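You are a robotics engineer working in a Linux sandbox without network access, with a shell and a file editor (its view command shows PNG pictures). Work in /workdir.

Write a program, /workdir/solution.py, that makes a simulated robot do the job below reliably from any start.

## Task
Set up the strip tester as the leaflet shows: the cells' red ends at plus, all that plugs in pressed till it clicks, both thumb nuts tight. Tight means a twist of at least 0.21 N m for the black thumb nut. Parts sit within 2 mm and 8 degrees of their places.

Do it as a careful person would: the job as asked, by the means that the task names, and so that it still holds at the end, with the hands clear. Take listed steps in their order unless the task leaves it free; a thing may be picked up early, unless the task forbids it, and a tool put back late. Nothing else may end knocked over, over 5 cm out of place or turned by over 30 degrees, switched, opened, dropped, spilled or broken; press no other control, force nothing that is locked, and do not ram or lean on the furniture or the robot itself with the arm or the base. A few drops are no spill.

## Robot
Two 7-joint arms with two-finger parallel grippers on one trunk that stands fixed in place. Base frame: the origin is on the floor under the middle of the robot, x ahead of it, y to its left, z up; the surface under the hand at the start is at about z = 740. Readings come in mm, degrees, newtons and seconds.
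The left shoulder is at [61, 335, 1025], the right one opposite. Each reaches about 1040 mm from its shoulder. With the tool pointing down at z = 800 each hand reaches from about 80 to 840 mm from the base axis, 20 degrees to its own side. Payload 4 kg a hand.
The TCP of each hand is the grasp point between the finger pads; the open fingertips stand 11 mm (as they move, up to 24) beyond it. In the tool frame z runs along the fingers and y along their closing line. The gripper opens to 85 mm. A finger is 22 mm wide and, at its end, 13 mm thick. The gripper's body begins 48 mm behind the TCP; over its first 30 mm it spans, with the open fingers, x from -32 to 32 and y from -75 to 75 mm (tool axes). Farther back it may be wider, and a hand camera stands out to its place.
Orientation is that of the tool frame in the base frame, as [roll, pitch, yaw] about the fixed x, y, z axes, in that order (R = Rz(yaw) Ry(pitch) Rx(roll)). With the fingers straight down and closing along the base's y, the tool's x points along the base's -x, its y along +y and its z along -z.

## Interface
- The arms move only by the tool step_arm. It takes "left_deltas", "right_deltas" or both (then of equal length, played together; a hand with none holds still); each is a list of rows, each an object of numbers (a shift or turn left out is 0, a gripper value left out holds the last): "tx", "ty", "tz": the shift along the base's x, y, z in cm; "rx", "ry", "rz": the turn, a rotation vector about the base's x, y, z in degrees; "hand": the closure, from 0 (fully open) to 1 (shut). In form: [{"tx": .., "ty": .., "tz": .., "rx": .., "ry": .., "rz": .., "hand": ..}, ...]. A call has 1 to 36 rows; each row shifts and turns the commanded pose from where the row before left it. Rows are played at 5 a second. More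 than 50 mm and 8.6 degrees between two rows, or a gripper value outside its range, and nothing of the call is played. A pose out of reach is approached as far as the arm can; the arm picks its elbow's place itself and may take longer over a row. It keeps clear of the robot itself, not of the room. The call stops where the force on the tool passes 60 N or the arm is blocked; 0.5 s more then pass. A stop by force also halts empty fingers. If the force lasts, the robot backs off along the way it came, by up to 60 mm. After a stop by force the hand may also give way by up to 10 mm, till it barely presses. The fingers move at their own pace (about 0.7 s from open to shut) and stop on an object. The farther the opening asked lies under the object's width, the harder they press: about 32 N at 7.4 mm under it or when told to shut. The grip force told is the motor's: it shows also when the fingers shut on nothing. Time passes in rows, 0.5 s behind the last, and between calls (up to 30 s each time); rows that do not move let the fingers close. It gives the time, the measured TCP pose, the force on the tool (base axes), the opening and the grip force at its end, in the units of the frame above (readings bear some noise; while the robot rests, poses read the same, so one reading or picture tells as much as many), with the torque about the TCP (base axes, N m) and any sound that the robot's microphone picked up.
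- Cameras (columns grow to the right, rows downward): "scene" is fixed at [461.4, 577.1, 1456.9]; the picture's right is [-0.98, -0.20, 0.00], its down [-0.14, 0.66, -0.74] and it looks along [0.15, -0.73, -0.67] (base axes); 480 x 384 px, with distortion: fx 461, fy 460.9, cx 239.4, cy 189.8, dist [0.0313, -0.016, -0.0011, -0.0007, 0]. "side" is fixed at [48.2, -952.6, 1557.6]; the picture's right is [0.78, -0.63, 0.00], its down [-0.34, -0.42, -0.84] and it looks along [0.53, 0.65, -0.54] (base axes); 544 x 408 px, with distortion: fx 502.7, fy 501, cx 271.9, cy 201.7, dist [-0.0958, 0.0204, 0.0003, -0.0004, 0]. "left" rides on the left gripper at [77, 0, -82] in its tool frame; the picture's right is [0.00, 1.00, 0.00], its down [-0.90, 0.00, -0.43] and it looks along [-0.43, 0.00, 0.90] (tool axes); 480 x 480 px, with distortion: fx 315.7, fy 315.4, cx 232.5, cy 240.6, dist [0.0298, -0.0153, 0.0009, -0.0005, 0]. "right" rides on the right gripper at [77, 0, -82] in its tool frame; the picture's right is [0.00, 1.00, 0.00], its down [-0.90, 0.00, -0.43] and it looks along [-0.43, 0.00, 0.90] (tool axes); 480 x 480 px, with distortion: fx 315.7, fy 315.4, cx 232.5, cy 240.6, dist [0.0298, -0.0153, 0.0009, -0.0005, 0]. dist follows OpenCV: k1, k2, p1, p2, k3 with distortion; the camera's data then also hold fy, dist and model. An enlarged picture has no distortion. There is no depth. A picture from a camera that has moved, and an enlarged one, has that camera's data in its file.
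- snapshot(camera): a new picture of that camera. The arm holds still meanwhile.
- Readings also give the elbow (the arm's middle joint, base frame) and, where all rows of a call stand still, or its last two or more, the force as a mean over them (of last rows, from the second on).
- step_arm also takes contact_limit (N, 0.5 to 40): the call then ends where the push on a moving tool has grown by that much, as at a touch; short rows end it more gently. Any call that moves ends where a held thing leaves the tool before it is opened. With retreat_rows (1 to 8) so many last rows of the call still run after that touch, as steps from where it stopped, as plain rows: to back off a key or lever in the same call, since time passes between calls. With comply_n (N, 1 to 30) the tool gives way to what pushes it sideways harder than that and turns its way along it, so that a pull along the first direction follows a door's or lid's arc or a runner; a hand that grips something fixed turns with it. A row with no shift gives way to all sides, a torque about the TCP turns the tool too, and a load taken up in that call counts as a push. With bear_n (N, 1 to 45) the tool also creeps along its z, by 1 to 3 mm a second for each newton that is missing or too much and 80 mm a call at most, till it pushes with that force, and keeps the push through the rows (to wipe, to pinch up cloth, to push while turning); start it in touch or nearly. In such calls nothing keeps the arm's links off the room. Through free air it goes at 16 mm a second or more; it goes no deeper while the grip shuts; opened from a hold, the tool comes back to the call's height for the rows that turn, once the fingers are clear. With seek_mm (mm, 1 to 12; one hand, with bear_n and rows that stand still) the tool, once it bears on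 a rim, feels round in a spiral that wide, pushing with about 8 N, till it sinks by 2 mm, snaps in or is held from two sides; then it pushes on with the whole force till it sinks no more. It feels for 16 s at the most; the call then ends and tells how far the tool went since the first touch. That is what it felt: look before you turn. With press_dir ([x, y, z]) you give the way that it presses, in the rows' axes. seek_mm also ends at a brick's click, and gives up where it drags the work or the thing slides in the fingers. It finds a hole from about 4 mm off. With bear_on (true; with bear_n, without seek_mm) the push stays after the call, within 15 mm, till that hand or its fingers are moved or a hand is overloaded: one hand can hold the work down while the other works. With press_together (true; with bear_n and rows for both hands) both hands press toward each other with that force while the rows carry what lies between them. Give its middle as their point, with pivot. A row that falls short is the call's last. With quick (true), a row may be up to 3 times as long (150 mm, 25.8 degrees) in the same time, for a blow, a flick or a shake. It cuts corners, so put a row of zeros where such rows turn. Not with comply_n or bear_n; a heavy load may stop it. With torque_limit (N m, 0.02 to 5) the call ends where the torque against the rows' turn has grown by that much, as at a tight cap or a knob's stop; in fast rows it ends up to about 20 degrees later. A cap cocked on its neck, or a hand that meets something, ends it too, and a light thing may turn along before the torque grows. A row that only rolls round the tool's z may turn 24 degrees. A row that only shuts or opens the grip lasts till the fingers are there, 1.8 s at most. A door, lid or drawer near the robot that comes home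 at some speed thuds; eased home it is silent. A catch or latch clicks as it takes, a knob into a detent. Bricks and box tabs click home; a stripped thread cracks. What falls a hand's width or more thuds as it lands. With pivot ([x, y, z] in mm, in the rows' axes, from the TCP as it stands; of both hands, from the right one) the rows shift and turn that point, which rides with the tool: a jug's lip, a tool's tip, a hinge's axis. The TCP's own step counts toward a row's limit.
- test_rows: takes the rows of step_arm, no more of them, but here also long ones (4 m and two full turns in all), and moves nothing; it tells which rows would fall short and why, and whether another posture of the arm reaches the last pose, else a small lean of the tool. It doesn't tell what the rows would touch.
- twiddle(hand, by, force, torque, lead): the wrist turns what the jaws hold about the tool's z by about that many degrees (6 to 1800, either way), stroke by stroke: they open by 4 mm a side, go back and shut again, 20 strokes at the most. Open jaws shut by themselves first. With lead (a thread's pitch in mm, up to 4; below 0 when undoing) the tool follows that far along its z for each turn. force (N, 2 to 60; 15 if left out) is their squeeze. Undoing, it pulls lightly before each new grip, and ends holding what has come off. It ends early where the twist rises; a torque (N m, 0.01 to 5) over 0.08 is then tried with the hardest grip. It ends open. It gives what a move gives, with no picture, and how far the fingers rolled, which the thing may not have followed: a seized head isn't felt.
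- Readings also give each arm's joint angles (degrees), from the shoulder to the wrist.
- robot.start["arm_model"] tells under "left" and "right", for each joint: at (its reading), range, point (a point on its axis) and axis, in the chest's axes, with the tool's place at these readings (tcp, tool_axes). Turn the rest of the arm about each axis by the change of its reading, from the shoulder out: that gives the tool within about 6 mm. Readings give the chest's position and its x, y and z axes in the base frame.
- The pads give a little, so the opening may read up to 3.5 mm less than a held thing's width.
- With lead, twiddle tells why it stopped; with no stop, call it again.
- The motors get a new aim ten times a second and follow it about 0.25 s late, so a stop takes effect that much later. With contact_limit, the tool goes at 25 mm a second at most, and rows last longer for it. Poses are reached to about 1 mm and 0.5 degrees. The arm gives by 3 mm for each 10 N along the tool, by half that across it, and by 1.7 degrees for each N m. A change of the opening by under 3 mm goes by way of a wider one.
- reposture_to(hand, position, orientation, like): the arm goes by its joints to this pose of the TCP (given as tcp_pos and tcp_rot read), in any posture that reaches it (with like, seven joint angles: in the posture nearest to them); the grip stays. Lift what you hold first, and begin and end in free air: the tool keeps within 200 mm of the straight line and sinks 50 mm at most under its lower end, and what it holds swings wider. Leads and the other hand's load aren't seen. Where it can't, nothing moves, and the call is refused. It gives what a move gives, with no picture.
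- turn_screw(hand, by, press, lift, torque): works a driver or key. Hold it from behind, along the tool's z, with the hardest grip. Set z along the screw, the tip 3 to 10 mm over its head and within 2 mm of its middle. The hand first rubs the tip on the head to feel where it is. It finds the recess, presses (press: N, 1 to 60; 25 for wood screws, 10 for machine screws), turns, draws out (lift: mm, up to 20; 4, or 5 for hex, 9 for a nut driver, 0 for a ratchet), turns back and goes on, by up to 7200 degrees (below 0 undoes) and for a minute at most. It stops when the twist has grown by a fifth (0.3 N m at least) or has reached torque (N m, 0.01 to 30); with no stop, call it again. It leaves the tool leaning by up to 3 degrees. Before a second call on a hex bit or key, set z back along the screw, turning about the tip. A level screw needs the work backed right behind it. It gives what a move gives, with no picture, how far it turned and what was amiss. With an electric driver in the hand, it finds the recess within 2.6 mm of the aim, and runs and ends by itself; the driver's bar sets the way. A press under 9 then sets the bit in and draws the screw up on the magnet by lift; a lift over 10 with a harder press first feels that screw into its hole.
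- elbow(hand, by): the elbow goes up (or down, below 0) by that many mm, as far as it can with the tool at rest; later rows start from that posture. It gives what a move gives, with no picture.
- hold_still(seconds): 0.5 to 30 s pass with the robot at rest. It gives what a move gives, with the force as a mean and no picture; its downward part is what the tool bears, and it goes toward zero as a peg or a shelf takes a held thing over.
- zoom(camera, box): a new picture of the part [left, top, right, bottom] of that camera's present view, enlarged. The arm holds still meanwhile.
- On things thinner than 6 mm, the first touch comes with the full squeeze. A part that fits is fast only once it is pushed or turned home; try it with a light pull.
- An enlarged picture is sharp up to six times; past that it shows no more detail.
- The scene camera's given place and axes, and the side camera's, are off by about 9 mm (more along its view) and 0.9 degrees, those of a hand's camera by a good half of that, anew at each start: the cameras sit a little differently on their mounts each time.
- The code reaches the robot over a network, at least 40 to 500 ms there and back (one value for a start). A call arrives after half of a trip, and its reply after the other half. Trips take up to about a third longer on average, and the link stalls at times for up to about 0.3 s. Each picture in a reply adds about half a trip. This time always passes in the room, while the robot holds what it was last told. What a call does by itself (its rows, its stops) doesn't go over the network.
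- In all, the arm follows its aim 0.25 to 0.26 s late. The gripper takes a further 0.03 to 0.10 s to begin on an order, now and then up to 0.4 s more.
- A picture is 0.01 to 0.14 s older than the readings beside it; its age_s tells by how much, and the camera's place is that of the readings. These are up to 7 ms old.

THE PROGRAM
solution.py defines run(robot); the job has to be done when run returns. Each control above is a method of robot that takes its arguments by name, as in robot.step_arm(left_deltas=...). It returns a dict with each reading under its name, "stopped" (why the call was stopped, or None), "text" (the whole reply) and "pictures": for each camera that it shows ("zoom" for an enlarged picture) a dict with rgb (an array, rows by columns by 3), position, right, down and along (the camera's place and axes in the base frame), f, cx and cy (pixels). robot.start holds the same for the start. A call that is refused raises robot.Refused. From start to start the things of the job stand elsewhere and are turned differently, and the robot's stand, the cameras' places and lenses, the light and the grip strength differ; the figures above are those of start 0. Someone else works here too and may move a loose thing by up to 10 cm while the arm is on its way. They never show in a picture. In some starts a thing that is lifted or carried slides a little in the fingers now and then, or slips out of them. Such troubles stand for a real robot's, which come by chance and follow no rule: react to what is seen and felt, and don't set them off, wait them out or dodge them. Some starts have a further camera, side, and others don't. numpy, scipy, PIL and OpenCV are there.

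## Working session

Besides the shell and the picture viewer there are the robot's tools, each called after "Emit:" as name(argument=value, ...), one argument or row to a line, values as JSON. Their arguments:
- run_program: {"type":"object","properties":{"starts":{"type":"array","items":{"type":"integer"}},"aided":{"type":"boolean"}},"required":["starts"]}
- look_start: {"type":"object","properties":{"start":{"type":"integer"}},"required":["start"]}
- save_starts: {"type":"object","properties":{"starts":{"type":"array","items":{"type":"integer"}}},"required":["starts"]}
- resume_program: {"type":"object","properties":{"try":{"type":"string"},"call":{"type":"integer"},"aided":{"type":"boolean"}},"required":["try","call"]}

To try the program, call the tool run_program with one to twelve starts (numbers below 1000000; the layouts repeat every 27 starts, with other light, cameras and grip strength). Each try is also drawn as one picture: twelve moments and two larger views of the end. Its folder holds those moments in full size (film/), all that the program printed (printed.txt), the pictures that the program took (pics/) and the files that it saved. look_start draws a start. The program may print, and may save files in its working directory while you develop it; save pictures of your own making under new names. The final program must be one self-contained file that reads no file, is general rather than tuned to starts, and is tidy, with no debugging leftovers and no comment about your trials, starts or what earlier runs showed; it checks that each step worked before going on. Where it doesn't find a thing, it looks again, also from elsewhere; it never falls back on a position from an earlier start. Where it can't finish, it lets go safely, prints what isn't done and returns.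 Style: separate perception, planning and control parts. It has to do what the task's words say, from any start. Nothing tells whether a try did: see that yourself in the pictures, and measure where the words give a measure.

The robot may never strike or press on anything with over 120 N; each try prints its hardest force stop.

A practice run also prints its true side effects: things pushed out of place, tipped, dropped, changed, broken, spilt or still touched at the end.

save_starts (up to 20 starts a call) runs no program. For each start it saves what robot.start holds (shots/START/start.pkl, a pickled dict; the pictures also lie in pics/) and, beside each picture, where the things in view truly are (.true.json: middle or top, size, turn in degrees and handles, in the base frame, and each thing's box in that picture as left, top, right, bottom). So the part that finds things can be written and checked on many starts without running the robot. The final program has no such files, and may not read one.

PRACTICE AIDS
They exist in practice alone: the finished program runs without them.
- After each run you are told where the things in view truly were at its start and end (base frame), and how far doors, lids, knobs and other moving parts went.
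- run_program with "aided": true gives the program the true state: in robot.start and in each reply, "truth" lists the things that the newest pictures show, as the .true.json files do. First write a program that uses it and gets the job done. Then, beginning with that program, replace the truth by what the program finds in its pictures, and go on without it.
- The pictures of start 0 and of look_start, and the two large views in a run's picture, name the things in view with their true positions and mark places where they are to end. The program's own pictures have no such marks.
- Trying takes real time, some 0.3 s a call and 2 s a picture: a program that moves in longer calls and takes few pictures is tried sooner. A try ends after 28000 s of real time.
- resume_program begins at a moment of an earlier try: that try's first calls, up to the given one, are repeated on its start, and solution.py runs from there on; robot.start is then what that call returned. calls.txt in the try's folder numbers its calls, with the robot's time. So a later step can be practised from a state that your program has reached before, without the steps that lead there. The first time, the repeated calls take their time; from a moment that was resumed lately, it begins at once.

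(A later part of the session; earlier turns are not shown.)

```bash
cd /workdir && cat src/p0_head.py src/p1_geometry.py src/p2_hand.py src/p3_kit.py
```

```text
import collections
import contextlib
import functools
import itertools

import cv2
import numpy as np
from scipy.spatial import ConvexHull, cKDTree
from scipy.spatial.transform import Rotation


# ======================================================================================
# Geometry
# ======================================================================================

UP = np.array([0.0, 0.0, 1.0])


def unit(v):
    v = np.asarray(v, float)
    return v / np.maximum(np.linalg.norm(v, axis=-1, keepdims=True), 1e-12)


def turn(vector):
    """Rotation matrix of a rotation vector in degrees."""
    return cv2.Rodrigues(np.radians(np.asarray(vector, float)).reshape(3, 1))[0]


def turn_vector(matrix):
    """Rotation vector, in degrees, of a rotation matrix."""
    return Rotation.from_matrix(matrix).as_rotvec(degrees=True)


def about_z(degrees):
    return turn([0, 0, degrees])


def turn_between(a, b):
    """The shortest rotation that takes direction a to direction b."""
    axis = np.cross(a, b)
    angle = np.degrees(np.arctan2(np.linalg.norm(axis), np.dot(a, b)))
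    if np.linalg.norm(axis) < 1e-9:
        axis = np.cross(a, np.eye(3)[np.argmin(np.abs(a))])
    return turn(unit(axis) * angle)


def angle_between(a, b):
    return np.degrees(np.arccos(np.clip((unit(a) * unit(b)).sum(-1), -1, 1)))


def wrap(degrees):
    return (degrees + 180.0) % 360.0 - 180.0


def spread_out(points, count):
    """So many of the points, chosen to lie far apart."""
    chosen, distance = [], np.linalg.norm(points - points.mean(0), axis=1) + 1e6
    for _ in range(count):
        chosen.append(points[distance.argmax()])
        distance = np.minimum(distance, np.linalg.norm(points - chosen[-1], axis=1))
    return np.array(chosen)


class Pose:
    """A rigid placement, or an array of them: position p and rotation matrix R."""

    def __init__(self, p=(0, 0, 0), R=None):
        self.p = np.array(p, float)
        self.R = np.eye(3) if R is None else np.array(R, float)

    @staticmethod
    def stack(poses):
        return Pose([pose.p for pose in poses], [pose.R for pose in poses])

    def __getitem__(self, index):
        return Pose(self.p[index], self.R[index])

    def __matmul__(self, other):
        return Pose(self.p + (self.R @ other.p[..., None])[..., 0], self.R @ other.R)

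    def inverse(self):
        back = np.swapaxes(self.R, -1, -2)
        return Pose(-(back @ self.p[..., None])[..., 0], back)

    def apply(self, points):
        turned = np.asarray(points, float) @ np.swapaxes(self.R, -1, -2)
        return turned + (self.p[:, None] if self.p.ndim > 1 and turned.ndim > 2 else self.p)

    def local(self, points):
        return (np.asarray(points, float) - self.p) @ self.R

    def shifted(self, by):
        return Pose(self.p + by, self.R)

    def raised(self, by):
        return Pose(self.p + by * UP, self.R)

    def nudged(self, step):
        """Shifted by step[:3] and turned about its own origin by step[3:], in outer axes."""
        return Pose(self.p + step[:3], turn(step[3:6]) @ self.R)

    def swung(self, rotation, point):
        """Turned by a rotation matrix about a point."""
        return Pose(point + (rotation @ (self.p - point)[..., None])[..., 0], rotation @ self.R)

    def gap(self, other):
        """Distance and angle to another pose."""
        return np.linalg.norm(self.p - other.p), np.linalg.norm(turn_vector(self.R @ other.R.T))

    @property
    def heading(self):
        return np.degrees(np.arctan2(self.R[1, 0], self.R[0, 0]))

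    @property
    def tilt(self):
        return angle_between(self.R[..., 2], UP)


class Solid:
    """A convex body, given by its corners."""

    def __init__(self, corners):
        self.corners = np.asarray(corners, float)
        hull = ConvexHull(self.corners)
        planes, face_of = np.unique(np.round(hull.equations, 4) + 0.0, axis=0, return_inverse=True)
        self.normals, self.offsets = planes[:, :3], planes[:, 3]
        self.edges = []
        for i, (triangle, around) in enumerate(zip(hull.simplices, hull.neighbors)):
            for k, j in enumerate(around):
                if i < j and self.normals[face_of[i]] @ self.normals[face_of[j]] < 0.9999:
                    a, b = self.corners[np.delete(triangle, k)]
                    self.edges.append((a, b, self.normals[face_of[i]], self.normals[face_of[j]]))
        self.centre = (self.corners.min(0) + self.corners.max(0)) / 2
        self.radius = np.linalg.norm(self.corners - self.centre, axis=1).max()

    def distance(self, points):
        """Lower bound of the distance of points to the body; negative inside."""
        return (points @ self.normals.T + self.offsets).max(-1)

    def top(self, pose, x, y):
        """Height of the body's upper surface over the places x, y, when it has this pose; 0 beside it."""
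        normals = self.normals @ pose.R.T
        room = pose.p @ normals.T - self.offsets - x[..., None] * normals[:, 0] - y[..., None] * normals[:, 1]
        rising = normals[:, 2] > 0
        heights = (room + 0.4 * np.hypot(*normals[:, :2].T)) / np.where(rising, normals[:, 2] + 1e-9, normals[:, 2] - 1e-9)
        top = heights[..., rising].min(-1)
        return np.where(top >= heights[..., ~rising].max(-1), top, 0.0)

    def hides(self, eye, points, grow=0.0):
        """Whether the lines of sight from eye to points pass through the body."""
        at_eye = self.normals @ eye + self.offsets - grow
        slope = (points - eye) @ self.normals.T
        with np.errstate(divide="ignore", invalid="ignore"):
            crossing = -at_eye / slope
        enter = np.where(slope < 0, crossing, 0.0).max(1)
        leave = np.where(slope > 0, crossing, 1.0).min(1)
        return np.maximum(enter, 0.0) < np.minimum(leave, 1.0)


def box(x, y, z, at=(0, 0)):
    """A box over the ranges x, y, z; a single number is a width about zero."""
    spans = [(-s / 2, s / 2) if np.isscalar(s) else s for s in (x, y, z)]
    return Solid(np.array(list(itertools.product(*spans))) + [*at, 0])


def lathe(profile, at=(0, 0), sides=32):
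    """A body of revolution about an upright axis, from (radius, height) pairs."""
    angles = np.arange(sides) * 2 * np.pi / sides
    return Solid([(at[0] + r * np.cos(a), at[1] + r * np.sin(a), z) for r, z in profile for a in angles])


def cylinder(radius, z, at=(0, 0), sides=32):
    return lathe([(radius, z[0]), (radius, z[1])], at, sides)


def circle(radius, z, at=(0, 0), facing=1.0, sides=24):
    """A round mark on a level face, as a list of edges."""
    angles = np.arange(sides + 1) * 2 * np.pi / sides
    reach = radius / np.cos(np.pi / sides)
    return outline([(at[0] + reach * np.cos(a), at[1] + reach * np.sin(a), z) for a in angles], facing)


def oblong(x, y, z, at):
    """A rectangular mark on a level face, as a list of edges."""
    return outline([(at[0] + a * x / 2, at[1] + b * y / 2, z) for a, b in ((-1, -1), (1, -1), (1, 1), (-1, 1), (-1, -1))])


def outline(points, facing=1.0):
    """A line drawn on a level face, as a list of edges."""
    points = np.asarray(points, float)
    return [(a, b, facing * UP, facing * UP) for a, b in zip(points[:-1], points[1:])]


class Shape:
    """Solids and surface marks, with sample points along all of their edges."""

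    def __init__(self, solids, marks=(), spacing=1.5, creases=True):
        self.solids = list(solids)
        self.corners = np.vstack([s.corners for s in self.solids])
        self.centre = (self.corners.min(0) + self.corners.max(0)) / 2
        self.radius = np.linalg.norm(self.corners - self.centre, axis=1).max()
        rows = []
        for owner, edges in [*enumerate(s.edges for s in self.solids), (-1, marks)]:
            for a, b, one, other in edges:
                count = max(1, int(round(np.linalg.norm(b - a) / spacing)))
                inner = owner < 0 or (creases and one @ other < 0.8)
                for t in (np.arange(count) + 0.5) / count:
                    rows.append([*(a + t * (b - a)), *unit(b - a), *one, *other, inner, owner])
        rows = np.array(rows)
        for k, solid in enumerate(self.solids):
            lifted = rows[:, :3] + 0.05 * UP
            rows = rows[(rows[:, 13] == k) | (rows[:, 13] < 0) | (solid.distance(lifted) > 0.01)]
        self.points, self.tangents, self.one, self.other = (rows[:, k:k + 3] for k in (0, 3, 6, 9))
        self.inner, self.owner = rows[:, 12] > 0, rows[:, 13].astype(int)

    def distance(self, points):
        return np.min([s.distance(points) for s in self.solids], axis=0)

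    def hides(self, eye, points, grow=0.0):
        return np.any([s.hides(eye, points, grow) for s in self.solids], axis=0)

    def visible_edges(self, eye):
        """Indices of the edge samples that an eye sees, and which of them lie on the outline."""
        sight = unit(eye - self.points)
        one, other = (self.one * sight).sum(1), (self.other * sight).sum(1)
        rim = one * other < 0
        seen = np.flatnonzero(rim | (self.inner & (np.minimum(one, other) > 0.15)))
        seen = seen[~self.hides(eye, self.points[seen], -0.1)]
        return seen, rim[seen]
# ======================================================================================
# The robot's hand and arms
# ======================================================================================

TOOL_DOWN = np.diag([-1.0, 1.0, -1.0])
CAMERA_MOUNT = Pose([77.0, 0.0, -81.5], about_z(90) @ turn([-25.44, 0, 0]))
PICTURE_SIZE = 480
FULL_OPENING = 85.0
PAD_HALF_WIDTH = 11.0


def fingertip(opening):
    """How far the fingertips stand beyond the TCP at this opening."""
    return np.sqrt(57.1 ** 2 - (opening / 2 - 4.9) ** 2) - 32.5


# Boxes in the tool frame, as ranges of x, y and z, that enclose the gripper's body, the wrist and the camera.
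HAND_BOXES = [((-32, 32), (-40, 40), (-80, -49)), ((-38, 38), (-44, 44), (-150, -80)), ((-46, 46), (-46, 46), (-350, -135)),
              ((62, 100), (-15, 15), (-135, -78)), ((-54, 78), (-47, 47), (-168, -135)), ((-54, 62), (-40, 40), (-135, -82))]


def finger_boxes(opening, held=None):
    """Boxes that enclose the fingers. With held, they cover all positions between that width and the opening."""
    inner, outer = (opening if held is None else held) / 2, opening / 2
    tip, back, knuckle = fingertip(2 * inner), fingertip(opening), outer + 33
    finger = [((-11, 11), (inner, outer + 7.5), (back - 38, tip)),
              ((-8, 8), (inner, outer + 13), (back - 38, tip - 3)),
              ((-14, 14), (inner, outer + 18), (back - 58, tip - 35)),
              ((-11, 11), (inner, knuckle), (back - 62, tip - 41)),
              ((-20, 20), (inner, outer + 16), (-90, tip - 41)),
              ((-14, 14), (30, (2 * knuckle + 70) / 3), (-70, tip - 52)),
              ((-14, 14), (30, (knuckle + 140) / 3), (-80, tip - 66)),
              ((-14, 14), (30, 70), (-100, tip - 80))]
    return finger + [(x, (-y[1], -y[0]), z) for x, y, z in finger]


@functools.lru_cache(maxsize=None)
def hand_points(opening, held=None):
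    """Points on the hand's surface in the tool frame, and how much room each needs round it to cover the gaps."""
    boxes = np.array(HAND_BOXES + finger_boxes(opening, held), float)
    centres, halves = boxes.mean(2), np.ptp(boxes, axis=2) / 2
    points, pads = [], []
    for centre, half in zip(centres, halves):
        spacing = 3.7 if centre[2] + half[2] > 0 else 12.0 if centre[2] > -110 else 20.0
        grid = np.array(list(itertools.product(*[np.linspace(-1, 1, int(2 * h / spacing) + 2) for h in half])))
        skin = centre + half * grid[np.abs(grid).max(1) == 1]
        skin = skin[~(np.abs(skin[:, None] - centres) < halves - 0.1).all(2).any(1)]
        points.append(skin)
        pads.append(np.full(len(skin), 0.0 if spacing < 4 else spacing / 2))
    return np.vstack(points), np.concatenate(pads)


def tool_axes(yaw, lean=(0.0, 0.0)):
    """Tool orientation from a yaw and from the degrees that the fingers lean toward +x and +y."""
    return turn([lean[1], -lean[0], 0]) @ about_z(yaw) @ TOOL_DOWN


def yaw_and_lean(R):
    lean = unit(R[:2, 2]) * angle_between(R[:, 2], -UP)
    return Pose(R=turn([lean[1], -lean[0], 0]).T @ R @ TOOL_DOWN).heading, lean


def in_rows(path, stride=46.0, swing=8.2):
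    """The poses after the first, with more put between them where one row would be too long."""
    poses = []
    for a, b in zip(path, path[1:]):
        step = np.r_[b.p - a.p, turn_vector(b.R @ a.R.T)]
        count = int(max(np.linalg.norm(step[:3]) / stride, np.linalg.norm(step[3:]) / swing)) + 1
        poses += [a.nudged(step * k / count) for k in range(1, count + 1)]
    return poses


class Arm:
    """What one arm can reach, and its latest readings. shunned lists tool poses at which it has failed."""

    LONGEST, SHORTEST = 727.0, 275.0
    HOME_JOINTS = [-23, 14, 0, 100, 0, 70, 133]

    def __init__(self, name, start):
        self.name = name
        self.side = 1.0 if name == "left" else -1.0
        model = start["arm_model"][name]
        joints = np.array(model["point"])
        self.shoulder = joints[1] + start["chest position"]
        self.upper = np.linalg.norm(joints[3] - joints[1])
        self.fore = np.linalg.norm(joints[5] - joints[3])
        self.hand = np.linalg.norm(model["tcp"] - joints[5])
        self.camera_offset = np.zeros(3)
        self.camera = CAMERA_MOUNT
        lens = start["pictures"][name]
        self.focal, self.principal = lens["f"], np.array([lens["cx"], lens["cy"]])
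        self.white = None
        self.shunned = []
        self.home = Pose([380, self.side * 470, 1030], tool_axes(self.side * 70))
        self.read(start)
        self.aim = self.pose

    def read(self, reply):
        def value(key):
            return np.array(reply[f"{self.name}_{key}"], float)

        self.pose = Pose(value("tcp_pos"), Rotation.from_euler("xyz", value("tcp_rot"), degrees=True).as_matrix())
        self.opening = float(value("gripper_width"))
        self.squeeze = float(value("grip_force"))
        self.force, self.torque = value("contact_force"), value("wrist_torque")
        self.joints, self.elbow = value("joint angles"), value("elbow")

    @property
    def give(self):
        """How far the force on the tool has pushed it from where it is told to be."""
        return 0.15 * (self.force + self.pose.R[:, 2] * (self.force @ self.pose.R[:, 2]))

    def settle(self, aim):
        """Update where the tool is told to be, from the last row's pose if the rows ran to their end."""
        felt = self.pose.shifted(-self.give * (np.linalg.norm(self.force) > 3))
        if aim is None or np.linalg.norm(aim.p - felt.p) > 3 or np.linalg.norm(turn_vector(aim.R @ felt.R.T)) > 1.5:
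            self.aim = felt
        else:
            self.aim = aim.nudged(0.4 * np.r_[felt.p - aim.p, turn_vector(felt.R @ aim.R.T)])

    @property
    def swivel(self):
        """Degrees that the elbow stands turned away from its highest place."""
        along = unit(self.wrist(self.pose))
< truncated 6 characters >  elbow = self.elbow - self.shoulder
        return angle_between(elbow - (elbow @ along) * along, UP - along[2] * along)

    def wrist(self, pose):
        """The wrist's place, seen from the shoulder."""
        return pose.p - self.hand * pose.R[..., 2] - self.shoulder

    def posture(self, pose):
        """Shoulder-to-wrist distance, wrist bend and wrist roll at tool poses, with the elbow up."""
        line = self.wrist(pose)
        stretch = np.linalg.norm(line, axis=-1, keepdims=True)
        along = line / stretch
        cosine = np.clip((self.fore ** 2 + stretch ** 2 - self.upper ** 2) / (2 * self.fore * stretch), -1, 1)
        forearm = along * cosine - unit(UP - along[..., 2:] * along) * np.sqrt(1 - cosine ** 2)
        x, y, z = np.einsum("...i,...ij->j...", forearm, pose.R)
        return stretch[..., 0], np.degrees(np.arccos(np.clip(z, -1, 1))), -self.side * np.degrees(np.arctan2(y, x))

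    def strain(self, pose):
        """How awkward tool poses are for this arm: 0 is easy, infinity is out of reach."""
        stretch, bend, roll = self.posture(pose)
        across = -self.side * (self.wrist(pose) + self.shoulder)[..., 1]
        possible = ((self.SHORTEST < stretch) & (stretch < self.LONGEST + 3) & (7 < bend) & (bend < 110)
                    & (np.abs(roll) < 165) & (across < 260))
        excess = [(stretch - 700) / 22, (340 - stretch) / 50, (30 - bend) / 10, (bend - 100) / 10,
                  (np.abs(roll) - 125) / 30, (across - 80) / 100]
        dislike = sum(np.clip(9 - np.linalg.norm(pose.p - other.p, axis=-1) / 20
                              - 12 * np.linalg.norm(pose.R - other.R, axis=(-2, -1)), 0, 6) for other in self.shunned)
        return np.where(possible, np.sum(np.maximum(excess, 0) ** 2, axis=0) + dislike, np.inf)

    def eased(self, pose, pivot):
        """Tool poses, tipped about a point as far as is needed to bring them within reach, and by how much."""
        tipped = 0.0
        for _ in range(2):
            line = pose.p - self.shoulder
            far = np.linalg.norm(line, axis=-1)
            cosine = (far ** 2 + self.hand ** 2 - (self.LONGEST - 3) ** 2) / (2 * far * self.hand)
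            angle = np.maximum(angle_between(pose.R[..., 2], line) - np.degrees(np.arccos(np.clip(cosine, -1, 1))), 0)
            axis = unit(np.cross(pose.R[..., 2], line))
            pose = pose.swung(Rotation.from_rotvec(axis * angle[..., None], degrees=True).as_matrix(), pivot)
            tipped = tipped + angle
        return pose, tipped

    def drawn_in(self, pose):
        """The pose, moved level toward the shoulder as far as is needed to reach it."""
        line = self.wrist(pose)
        room = np.sqrt(max((self.LONGEST + 2) ** 2 - line[2] ** 2, 0.0))
        return pose.shifted(-unit(line * [1, 1, 0]) * max(np.linalg.norm(line[:2]) - room, 0.0))

    def glide(self, start, goal, roll):
        """Poses from start to goal, turning the way round that the wrist's range allows.

        roll is the wrist's roll at the start. Also gives the roll at the goal.
        """
        (yaw0, lean0), (yaw1, lean1) = yaw_and_lean(start.R), yaw_and_lean(goal.R)

        def between(swing, shares):
            return [Pose(start.p + t * (goal.p - start.p), tool_axes(yaw0 + t * swing, lean0 + t * (lean1 - lean0)))
                    for t in shares]

        swing = wrap(yaw1 - yaw0)
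        rolls = self.posture(Pose.stack(between(swing, np.linspace(0, 1, 9))))[2]
        end = roll + wrap(rolls[0] - roll) + wrap(np.diff(rolls)).sum()
        swing -= self.side * 360 * round((rolls[-1] - end) / 360)
        turning = abs(swing) + np.linalg.norm(lean1 - lean0)
        count = int(max(np.linalg.norm(goal.p - start.p) / 42, turning / 8)) + 1
        return between(swing, np.arange(1, count + 1) / count), rolls[-1]

    def legs(self, corners):
        """The ways from where the tool is to each corner in turn, kept within reach."""
        legs, start, roll = [], self.aim, self.joints[6]
        for corner in corners:
            poses, roll = self.glide(start, corner, roll)
            legs.append([start, *map(self.drawn_in, poses)])
            start = legs[-1][-1]
        return legs
# ======================================================================================
# The kit: shapes of the tester and of its parts, and where the leaflet puts them
# ======================================================================================

TABLE = 740.0
DECK = TABLE + 34.0

# Places on the tester: x from its front to its back, y to the left, from the middle of the deck.
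RAIL_X, ROW_X = 34.0, -44.0
SOCKETS = {"fuse": (ROW_X, -14), "relay": (ROW_X, -47), "green lamp": (ROW_X, -83), "red lamp": (ROW_X, -117)}
SLOTS = np.arange(-2.5, 3) * 21
POSTS = (-104, 104)
CELL_BAYS = (39.5, 105.5)
THREAD_PITCH = 1.25
NUT_TRAVEL = 7.5

HALF_TURNS = [(0, 0, 0), (0, 0, 180)]
ROUND = [(0, 0, angle) for angle in range(0, 360, 15)]


class Tint:
    """A range of colours: two colour differences and brightness, all relative to the tester's deck.

    printed is the share of the surface that is covered with fine print.
    """

    def __init__(self, red_green, yellow_blue, brightness, printed=0.0):
        self.printed = printed
        self.low, self.high = np.array([red_green, yellow_blue, brightness], np.float32).T

    def likeness(self, colours):
        r, g, b = np.moveaxis(colours, -1, 0)
        light = (r + g + b) / 3
        features = ((r - g) / (light + 0.1), ((r + g) / 2 - b) / (light + 0.1), light)
        off = sum(np.maximum(np.maximum(low - f, f - high), 0) ** 2
                  for f, low, high in zip(features, self.low, self.high))
        return np.exp(-off / 0.1 ** 2)


class Pinch:
    """Two opposite faces that the fingers can hold: the axis between them and the box that they bound."""

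    def __init__(self, axis, solid, slides=(-4, 0, 4)):
        self.axis, self.slides = axis, slides
        self.low, self.high = solid.corners.min(0), solid.corners.max(0)


class Kind:
    """A sort of part or fixture.

    tints pairs colour ranges with points inside it. turns are the rotations that leave it alike.
    tumbles are the ways that it may lie after a fall, perches those in which it may rest on a holder.
    lead is how far it travels in its guide on the tester, and clicks whether it snaps home there.
    """

    def __init__(self, name, shape, tints=(), turns=HALF_TURNS, pinches=(), tumbles=(), perches=(),
                 lead=0.0, clicks=False):
        self.name, self.shape, self.pinches, self.lead, self.clicks = name, shape, pinches, lead, clicks
        self.tints = [(tint, np.array(points, float)) for tint, points in tints]
        self.turns = Pose.stack([Pose(R=turn(vector)) for vector in turns])
        main = shape.solids[0]
        self.core = np.vstack([main.centre + share * (main.corners[::len(main.corners) // 8] - main.centre) for share in (0.15, 0.5, 0.85)])
        self.body = spread_out(np.vstack([shape.corners, shape.points, self.core]), 48)
        self.gyration = np.sqrt(self.body.var(0).sum() - self.body.var(0))
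        self.upright = self.resting((0, 0, 0))
        self.tumbles = [self.resting(vector) for vector in tumbles]
        self.perches = [self.resting(vector, lift) for vector, lift in perches]

    def swatches(self, eye):
        """Each tint with its points, and which of those no other solid of the part hides from an eye."""
        return [(tint, points, ~np.any([solid.hides(eye, points) & (solid.distance(points) > 0.1)
                                        for solid in self.shape.solids[:2]], axis=0)) for tint, points in self.tints]

    def resting(self, vector, lift=0.0):
        """The pose, turned so, in which its lowest point is lift over the table and its middle over the origin."""
        R = turn(vector)
        return Pose([*-(R @ self.shape.centre)[:2], TABLE + lift - (self.shape.corners @ R[2]).min()], R)


def both_signs(*values):
    return list(itertools.product(*[(-value, value) for value in values]))


def lattice(x, y, z):
    return list(itertools.product(x, y, z))


def plug_in(name, body, plug, tint, pins=()):
    """A box on a plug."""
    x, y, _ = body.corners.max(0) - 3
    return Kind(name, Shape([body, plug, *pins]), [(tint, lattice((-x, 0, x), (-y, y), [body.centre[2]])), PLUG],
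                pinches=[Pinch(0, body), Pinch(1, body)], tumbles=[(90, 0, 0), (0, 90, 0), (180, 0, 0)],
                lead=7, clicks=True)


def lamp(name, tint):
    """A dome on a plug."""
    body = lathe([(9.8, 7), (9.7, 17), (8.9, 20.6), (6.8, 23.5), (3.7, 25.4), (1, 26)], sides=24)
    return Kind(name, Shape([body, cylinder(7, (0, 7), sides=16)], creases=False),
                [(tint, lattice((-4, 4), (-4, 4), (12, 19))), PLUG], ROUND, [Pinch(1, box(0.1, 19.4, (7, 19)), (-6, 0, 6))],
                [(90, 0, 0)], lead=7, clicks=True)


def wheel(name, radius, bore, height, tint, points, lead):
    """A cylinder with a bore, alike from both ends."""
    marks = circle(bore, height / 2) + circle(bore, -height / 2, facing=-1)
    flips = [turn_vector(turn(vector) @ turn([180, 0, 0])) for vector in ROUND]
    return Kind(name, Shape([cylinder(radius, (-height / 2, height / 2))], marks), [(tint, points)], ROUND + flips,
                [Pinch(1, box(0.1, 2 * radius, height), (-8, 0, 8))], [(90, 0, 0)], lead=lead)


WHITE = Tint((-0.08, 0.08), (-0.08, 0.12), (0.7, 2))
PLUG = (Tint((-0.3, 0.2), (-0.4, 0.2), (0, 0.55)), lattice((-4, 4), (-1, 1), [2.5]))

BLOCK = plug_in("probe block", box(30, 18, (7, 20)), box(21, 12, (0, 7)), Tint((0.25, 0.8), (0.15, 0.65), (0.2, 0.75)),
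                [cylinder(1.25, (20, 25), at, 6) for at in both_signs(5.5, 4.5)])
RELAY = plug_in("relay", box(27.6, 19.8, (7.5, 36.8)), box(20, 14, (0, 7.5)), Tint((-0.7, -0.2), (-1.3, -0.5), (0.2, 0.8)))
FUSE = plug_in("fuse", box(23.6, 11.8, (7.5, 24.5)), box(17, 7, (0, 7.5)), Tint((0.05, 0.5), (0.55, 1.5), (0.3, 1.1)))
GREEN_LAMP = lamp("green lamp", Tint((-1.5, -0.55), (0, 0.6), (0.2, 0.8)))
RED_LAMP = lamp("red lamp", Tint((0.8, 2.2), (0.3, 1.2), (0.2, 0.8)))
NUT = wheel("thumb nut", 13.8, 4.2, 15, Tint((-0.15, 0.15), (-0.15, 0.15), (0, 0.42)),
            lattice((-6, 6), (-6, 6), [0]), lead=8.5)
SLEEVE = wheel("spacer sleeve", 8.6, 5, 33, Tint((-0.3, 0.1), (-0.35, 0.15), (0.2, 1.5)),
               lattice((-4.5, 4.5), (-4.5, 4.5), [15]), lead=57)
STOP = Kind("end stop",
            Shape([box((-5, 14), 48, (0, 32)), *[box((-14, -5), y, (0, 32)) for y in ((-24, -17.5), (17.5, 24))]],
                  [edge for y in (-12, 12) for edge in circle(3.7, 32, (4.5, y)) + circle(3.7, 0, (4.5, y), -1)]),
            [(WHITE, lattice((0, 9), (-20, -4, 4, 20), [30]))], [(0, 0, 0)],
            [Pinch(1, box(28, 48, (0, 32))), Pinch(0, box((-5, 14), 12, (0, 32)), [0])],
            [(0, 90, 0), (0, -90, 0), (90, 0, 0), (-90, 0, 0), (180, 0, 0)], lead=9)
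STRIP = Kind("sample strip",
             Shape([box(125, 34, (3.8, 5.4)), box(124, 28, (0, 3.8))],
                   [edge for x in SLOTS for edge in oblong(5.4, 6, 5.4, (x + 1, -3.9)) + oblong(3.2, 8, 5.4, (x - 8.3, -3.4))]
                   + [edge for x in SLOTS[1:] - 10.5 for edge in outline([(x, -15, 5.4), (x, 15, 5.4)])]),
             [(Tint((-0.12, 0.03), (-0.2, 0.03), (0.55, 1.3), 0.2), lattice(SLOTS, (3, 9), [5.4])),
              (Tint((-0.2, 0.2), (-0.2, 0.2), (0, 0.55)), lattice(SLOTS + 1, [-3.9], [5.4]))], [(0, 0, 0)],
             [Pinch(1, box(124, 34, (0, 5.6)), range(-50, 51, 10))],
             perches=[((0, 0, 0), 12), ((0, 0, 0), 5), ((0, 9, 0), 0), ((0, -9, 0), 0), ((18, 0, 0), 0), ((-18, 0, 0), 0)],
             lead=6)
PLATE = Kind("press plate", Shape([box(238, 48, (0, 8))], [edge for x in POSTS for edge in circle(5, 8, (x, 0))]),
             [(Tint((-0.3, 0), (-0.3, 0.03), (0.5, 1.4)), lattice((-90, -45, 0, 45, 90), (-15, 15), [4]))],
             pinches=[Pinch(1, box(238, 48, (0, 8)), range(-60, 61, 15))],
             perches=[((0, 0, 0), 12), ((0, 4, 0), 0), ((26, 0, 0), 0)], lead=24)
CELL = Kind("cell", Shape([Solid(cylinder(7, (-25, 25), sides=24).corners[:, ::-1])]),
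            [(Tint((-1.2, -0.35), (-0.6, -0.1), (0.2, 0.9)), lattice((-20, -10, 0, 7), (-2, 2), [0])),
             (Tint((0.6, 2.2), (0.2, 1.2), (0.2, 0.9)), lattice((17, 21), (-2, 2), [0]))],
            [(angle, 0, 0) for angle in range(0, 360, 15)], [Pinch(1, box(50, 14, 0.1), (-8, 0, 8))],
            perches=[((0, 0, 0), 4)], lead=11, clicks=True)

HOLDERS = [
    Kind("cell holder",
         Shape([box(90, 68, (0, 4)), *[box(4, 6, (4, 12), at[:2]) for at in lattice((-34.5, -15.5, 15.5, 34.5), (-20, 20), [0])]],
               creases=False), [(WHITE, lattice((-40, 0, 40), (-30, 30), [4]))]),
    Kind("strip holder", Shape([box(40, 144, (0, 4)), box(12, 124, (4, 12))], creases=False),
         [(WHITE, lattice((-15, 15), (-68, 68), [4]))]),
    Kind("plate holder", Shape([box(32, 180, (0, 4)), *[box(30, 10, (4, 12), (0, y)) for y in (-60, 60)]], creases=False),
         [(Tint((-0.25, 0.08), (-0.25, 0.12), (0.6, 2)), lattice([0], (-75, -30, 30, 75), [4]))])]

TESTER_MARKS = Shape([box(148, 276, (-34, 0)), box(30.7, 125.8, (0, 8), (RAIL_X, 0)),
                      box(24.4, 14.5, (0, 8), SOCKETS["fuse"]), box(28.5, 22.5, (0, 8), SOCKETS["relay"]),
                      cylinder(11.9, (0, 8), SOCKETS["green lamp"]), cylinder(11.9, (0, 8), SOCKETS["red lamp"]),
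                      *[box(21.8, 2.5, (0, 15.5), (ROW_X, y - 29.1)) for y in CELL_BAYS]], creases=False)
TESTER = Kind("tester", Shape([*TESTER_MARKS.solids,
                               *[box(24, 22, (-34, -28), (0, y)) for y in (-149, 149)],
                               *[cylinder(4, (0, 57), (RAIL_X, y), 12) for y in POSTS],
                               *[cylinder(3, (0, 9), (RAIL_X + x, y), 8) for x, y in both_signs(12, 74.5)],
                               *[box(22, 60, (0, 3), (ROW_X, y)) for y in CELL_BAYS],
                               *[box(22, 2.5, (0, 15.5), (ROW_X, y + 28)) for y in CELL_BAYS],
                               *[box(4, 6, (0, 14), (ROW_X + x, bay + y)) for bay in CELL_BAYS for x, y in both_signs(8.5, 19)]],
                              spacing=6, creases=False))


def place(x, y, z, heading=0):
    return Pose([x, y, z], about_z(heading))


# The leaflet's steps in their order; each lists kinds and their places on the tester.
LEAFLET = [[(BLOCK, place(RAIL_X, y, 1)) for y in SLOTS],
           [(STOP, place(RAIL_X, 70 * side, 0, 90 * side)) for side in (-1, 1)],
           [(STRIP, place(RAIL_X, 0, 26, -90))],
           [(SLEEVE, place(RAIL_X, y, 16.5)) for y in POSTS],
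           [(PLATE, place(RAIL_X, 0, 33, 90))],
           [(NUT, place(RAIL_X, y, 56)) for y in POSTS],
           [(CELL, place(ROW_X, y, 10, -90)) for y in CELL_BAYS],
           [(kind, place(*SOCKETS[kind.name], 1)) for kind in (FUSE, RELAY)],
           [(kind, place(*SOCKETS[kind.name], 1)) for kind in (GREEN_LAMP, RED_LAMP)]]
```

```bash
cd /workdir && cat src/p4_vision.py src/p5_tester.py
```

```text
# ======================================================================================
# Perception: pictures and the fitting of shapes to them
# ======================================================================================

class View:
    """One picture, with the camera that took it. arm is the arm that carries the camera."""

    def __init__(self, picture, arm=None):
        self.rgb = picture["rgb"]
        axes = np.array([picture["right"], picture["down"], picture["along"]], float).T
        self.told = Pose(picture["position"], Rotation.from_matrix(axes).as_matrix())
        self.focal = np.array([picture["f"], picture.get("fy", picture["f"])], float)
        self.centre = np.array([picture["cx"], picture["cy"]], float)
        self.radial = picture.get("dist", (0.0, 0.0))[:2]
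        self.size = np.array(self.rgb.shape[1::-1])
        self.arm = arm
        self.told_tool = self.told @ CAMERA_MOUNT.inverse()
        self.reading = arm.pose if arm else None
        self.opening = arm.opening if arm else None
        self.cache = {}

    @property
    def tool(self):
        return self.told_tool.shifted(-self.arm.camera_offset)

    @property
    def pose(self):
        return self.tool @ self.arm.camera if self.arm else self.told

    def project(self, points):
        q = self.pose.local(points)
        flat = q[..., :2] / np.maximum(q[..., 2:], 1e-3)
        square = np.minimum((flat ** 2).sum(-1, keepdims=True), 1.5)
        return flat * (1 + self.radial[0] * square + self.radial[1] * square ** 2) * self.focal + self.centre

    def ray(self, pixels):
        flat = (np.asarray(pixels, float) - self.centre) / self.focal
        return np.concatenate([flat, np.ones_like(flat[..., :1])], -1) @ self.pose.R.T

    def on_level(self, pixels, z):
        ray = self.ray(pixels)
        return self.pose.p + ray * (z - self.pose.p[2]) / np.minimum(ray[..., 2:], -1e-6)

    def scale(self, points):
        """Pixels per millimetre at these points."""
        return self.focal[0] / np.maximum(self.pose.local(points)[..., 2], 1.0)

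    def sample(self, image, pixels, interpolation=cv2.INTER_LINEAR):
        grid = np.clip(pixels, -9, 9999).astype(np.float32)
        if grid.ndim == 2:
            return cv2.remap(image, grid[None], None, interpolation)[0] if len(grid) else image[0, :0]
        return cv2.remap(image, grid, None, interpolation)

    def remember(self, key, make):
        if key not in self.cache:
            self.cache[key] = make()
        return self.cache[key]

    @property
    def clear(self):
        """Mask of the pixels that the camera's own fingers leave free."""
        def make():
            mask = np.ones(self.rgb.shape[:2], np.uint8)
            for spans in finger_boxes(self.opening) if self.arm else ():
                corners = list(itertools.product(*[(max(low - 0.4, -75), high + 0.4) for low, high in spans]))
                pixels = np.clip(self.project(self.tool.apply(corners)), -3e4, 3e4)
                cv2.fillConvexPoly(mask, cv2.convexHull(pixels.astype(np.int32)), 0)
            mask[:2] = mask[-2:] = mask[:, :2] = mask[:, -2:] = 0
            return mask
        return self.remember("clear", make)

    def shows(self, points):
        return self.sample(self.clear, self.project(points), cv2.INTER_NEAREST) > 0

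    @property
    def colours(self):
        """The picture, with the colour of the tester's deck as (1, 1, 1)."""
        return self.remember("colours", lambda: self.rgb / self.arm.white)

    @property
    def channels(self):
        """Brightness and two colour differences, lightly smoothed."""
        def make():
            r, g, b = np.moveaxis(self.rgb.astype(np.float32), 2, 0)
            return cv2.GaussianBlur(np.dstack([(r + g + b) / 3, r - g, (r + g) / 2 - b]), (0, 0), 0.8)
        return self.remember("channels", make)


class Edges:
    """The edges of a shape that should show in a view, and the picture's edges found beside them."""

    def __init__(self, view, shape, pose, blockers=(), outline_only=False):
        self.view = view
        eye = view.pose.p
        index, rim = shape.visible_edges(pose.local(eye))
        if outline_only:
            index, rim = index[rim], rim[rim]
        points = pose.apply(shape.points[index])
        keep = view.shows(points)
        for other, place in blockers:
            sight = unit(pose.apply(shape.centre) - eye)
            offset = place.apply(other.centre) - eye
            if np.linalg.norm(np.cross(offset, sight)) < other.radius + shape.radius:
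                keep &= ~other.hides(place.local(eye), place.local(points), -0.2)
        index, points = index[keep], points[keep]
        self.rim, self.local = rim[keep], shape.points[index]
        self.pixels, self.scale = view.project(points), view.scale(points)
        self.along = unit(view.project(points + 0.1 * shape.tangents[index] @ pose.R.T) - self.pixels)
        across = self.along[:, ::-1] * [-1, 1]
        outward = view.project(points + 0.1 * (shape.one + shape.other)[index] @ pose.R.T) - self.pixels
        self.across = across * np.where((across * outward).sum(1) < 0, -1, 1)[:, None]
        self.offset = np.zeros(len(index))
        self.found = np.zeros(len(index), bool)

    def search(self, reach, likeness=None):
        """Find the picture's edge within reach (mm) of each sample.

        With likeness, an image that is high on the thing, only its falling edges count.
        """
        if not len(self.local):
            return self
        width = max(reach * self.scale.mean(), 1.2)
        stride = max(width / 14, 1.0)
        steps = np.arange(-int(width / stride) - 3, int(width / stride) + 4) * stride
        line = self.pixels[:, None] + self.across[:, None] * steps[:, None]
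        image = self.view.channels if likeness is None else likeness
        profile = np.mean([self.view.sample(image, line + k * self.along[:, None]) for k in (-1.5, 0, 1.5)], 0)
        change = profile[:, 2:] - profile[:, :-2]
        if likeness is None:
            strength = np.linalg.norm(change, axis=2) / (profile[..., 0].mean(1, keepdims=True) + 40)
            least = 0.025
        else:
            strength, least = -change, 0.08
        free = self.view.sample(self.view.clear, line, cv2.INTER_NEAREST)
        strength = strength * free[:, 2:] * free[:, :-2]
        middle, places = strength[:, 1:-1], steps[2:-2]
        peaks = (middle >= strength[:, 2:]) & (middle > strength[:, :-2]) & (middle > least)
        merit = peaks * np.sqrt(np.maximum(middle, 0)) * np.exp(-0.5 * (places / (0.7 * width)) ** 2)
        best, rows = merit.argmax(1), np.arange(len(merit))
        before, at, after = (strength[rows, best + k] for k in range(3))
        fraction = 0.5 * (before - after) / np.minimum(before - 2 * at + after, -1e-9)
        self.offset = places[best] + stride * np.clip(fraction, -0.5, 0.5)
        self.found = merit.max(1) > 0
        return self

    def planes(self):
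        """The found samples, and normals (camera axes) of the planes of sight through their edges."""
        across = self.across[self.found]
        hit = self.pixels[self.found] + across * self.offset[self.found, None]
        depth = -(across * (hit - self.view.centre)).sum(1)
        return self.local[self.found], unit(np.c_[across * self.view.focal, depth])

    def matched(self, tolerance):
        return self.found & (np.abs(self.offset) < np.maximum(tolerance * self.scale, 0.9))


def fit_pose(shape, pose, views, spread, reaches, axes=np.eye(3), blockers=(), likeness=None):
    """Move a shape until its edges lie on those of the pictures.

    spread holds how far the pose may be off: three shifts (mm) and three turns (degrees) along axes.
    """
    spread = np.asarray(spread, float) + 1e-4
    basis = np.kron(np.eye(2), axes)
    moved = np.zeros(6)
    for reach in reaches:
        points, normals, eyes = [np.zeros((0, 3))], [np.zeros((0, 3))], [np.zeros((0, 3))]
        for view in views:
            edges = Edges(view, shape, pose, blockers, likeness is not None)
            local, normal = edges.search(reach, likeness and likeness(view)).planes()
            points.append(local)
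            normals.append(normal @ view.pose.R.T)
            eyes.append(np.tile(view.pose.p, (len(local), 1)))
        points, normals, eyes = map(np.vstack, (points, normals, eyes))
        if len(points) < 8:
            break
        for _ in range(4):
            world = pose.apply(points)
            error = ((world - eyes) * normals).sum(1)
            slope = np.c_[normals, np.radians(np.cross(world - pose.p, normals))] @ basis
            weight = 1 / (1 + (error / (0.35 * reach)) ** 2) ** 2 / (0.3 + 0.4 * reach) ** 2
            step = -np.linalg.solve(slope.T @ (slope * weight[:, None]) + np.diag(spread ** -2),
                                    slope.T @ (weight * error) + moved * spread ** -2)
            moved += step
            pose = pose.nudged(basis @ step)
    return pose


def edge_support(shape, pose, views, blockers=(), tolerance=0.5):
    """Share of a shape's edges that the pictures bear out, and the number of samples tested."""
    hits = count = 0.0
    for view in views:
        edges = Edges(view, shape, pose, blockers).search(2 * tolerance)
        weight = np.where(edges.rim, 1.0, 0.6)
        hits += weight[edges.matched(tolerance)].sum()
        count += weight.sum()
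    return hits / max(count, 1.0), count
def level_grid(xs, ys, z):
    x, y = np.meshgrid(xs, ys, indexing="ij")
    return np.dstack([x, y, np.full_like(x, z)])


def socket_tint(view, name, points):
    """How much the picture has the colour of a socket at these points, from 0 to 1."""
    r, g, b = np.moveaxis(view.sample(view.rgb, view.project(points)).astype(np.float32), -1, 0)
    tint = {"red lamp": 5 * (r - np.maximum(g, b)), "green lamp": 8 * (g - np.maximum(r, b)),
            "relay": 8 * (b - np.maximum(r, g)), "fuse": 6 * (np.minimum(r, g) - b)}[name]
    return np.clip(tint / (r + g + b + 30), 0, 1)


def spot_socket(view, name, near):
    """The middle of a socket that the view shows whole near a point, or None."""
    span = np.arange(-32.0, 33.0)
    grid = level_grid(near[0] + span, near[1] + span, near[2])
    tint = socket_tint(view, name, grid)
    blob = cv2.GaussianBlur(tint, (0, 0), 9)[14:-14, 14:-14]
    peak = grid[14:-14, 14:-14][np.unravel_index(blob.argmax(), blob.shape)]
    around = np.linalg.norm(grid - peak, axis=2) < 20
    mask = (around & (tint > 0.6)).astype(np.uint8)
    if mask.sum() < 100 or not view.shows(grid[around]).all():
        return None
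    return grid[tuple(np.round(cv2.minAreaRect(np.argwhere(mask))[0]).astype(int))]


def spot_tester(view, around, reach, cell, headings):
    """Best match of the tester's row of coloured sockets within reach of a place: (score, pose)."""
    margin = int(135 / cell)
    span = np.arange(-int(reach / cell) - margin, int(reach / cell) + margin + 1) * cell
    xs, ys = around[0] + span, around[1] + span
    grid = level_grid(xs, ys, DECK + 6)
    disc = cv2.getStructuringElement(cv2.MORPH_ELLIPSE, (2 * int(12.5 / cell) + 1,) * 2).astype(np.float32)
    tints = {name: cv2.filter2D(socket_tint(view, name, grid), -1, disc / disc.sum()).clip(0) for name in SOCKETS}
    best = (0.0, None)
    for heading in headings:
        score = 1.0
        for name, tint in tints.items():
            dx, dy, _ = about_z(heading) @ [*SOCKETS[name], 0] / cell
            score = score * cv2.warpAffine(tint, np.array([[1, 0, -dy], [0, 1, -dx]]), tint.shape[::-1])
        score = score[margin:-margin, margin:-margin] ** 0.25
        i, j = np.unravel_index(score.argmax(), score.shape)
        if score[i, j] > best[0]:
            best = (score[i, j], Pose([xs[i + margin], ys[j + margin], DECK], about_z(heading)))
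    return best


def rough_tester(views):
    """The tester's pose to a few centimetres, or None."""
    spots = sorted((spot_tester(v, (620, 0), 380, 3, range(-40, 41, 5)) for v in views), key=lambda s: -s[0])
    spots = [pose for score, pose in spots if score > 0.45]
    if not spots:
        return None
    spots = max(([q for q in spots if np.linalg.norm(q.p - p.p) < 60] for p in spots), key=len)
    return Pose(np.median([p.p for p in spots], 0), about_z(np.median([p.heading for p in spots])))


def calibrate(views, guess):
    """Find how the hand cameras sit on their mounts, and the tester's pose, from views of the tester.

    Gives that pose, or None where the tester's edges do not fit the pictures.
    """
    arms = list(dict.fromkeys(v.arm for v in views))
    for arm in arms:
        arm.camera = CAMERA_MOUNT
        arm.camera_offset = np.median([v.told_tool.p - v.reading.p for v in views if v.arm is arm], 0)
    spread = np.r_[np.tile([4, 4, 7, 0.5, 0.5, 0.5], len(arms)), 50, 50, 10]
    moved, tester = np.zeros(len(spread)), guess

    def adjust(sightings, noise):
        nonlocal moved, tester
        for round_ in range(6):
            slopes, errors = [], []
            for view, points, normals in sightings:
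                world, outward = tester.apply(points), normals @ view.pose.R.T
                seen, first = view.pose.local(world), 6 * arms.index(view.arm)
                slope = np.zeros((len(points), len(spread)))
                slope[:, first:first + 6] = -np.c_[normals, np.radians(np.cross(seen, normals))]
                slope[:, -3:] = np.c_[outward[:, :2], np.radians(np.cross(world - tester.p, outward)[:, 2])]
                slopes.append(slope)
                errors.append((seen * normals).sum(1))
            slope, error = np.vstack(slopes), np.concatenate(errors)
            weight = 1 / (1 + (error / max(noise, 1.5 * np.median(np.abs(error)))) ** 2) ** 2 / noise ** 2
            step = -np.linalg.solve(slope.T @ (slope * weight[:, None]) + np.diag(spread ** -2),
                                    slope.T @ (weight * error) + moved * spread ** -2)
            moved, tester = moved + step, tester.nudged([*step[-3:-1], 0, 0, 0, step[-1]])
            for arm, own in zip(arms, moved[:-3].reshape(-1, 6)):
                arm.camera = CAMERA_MOUNT @ Pose(own[:3], turn(own[3:]))

    sightings = []
    for view, name in itertools.product(views, SOCKETS):
        socket = np.array([[*SOCKETS[name], 4]])
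        spot = spot_socket(view, name, guess.apply(socket[0]))
        if spot is not None:
            sightings += [(view, socket, unit(np.cross(view.pose.local([spot]), axis))) for axis in np.eye(3)[:2]]
    if any(sum(view.arm is arm for view, _, _ in sightings) < 10 for arm in arms):
        return None
    adjust(sightings, 1.2)
    for reach in (4, 3, 2, 1.5, 1, 1):
        adjust([(v, *Edges(v, TESTER_MARKS, tester).search(reach).planes()) for v in views], 0.35 * reach)
    for view in views:
        view.cache.pop("clear", None)
    support = [edge_support(TESTER_MARKS, tester, [v for v in views if v.arm is arm])[0] for arm in arms]
    return tester if min(support) > 0.55 else None
```

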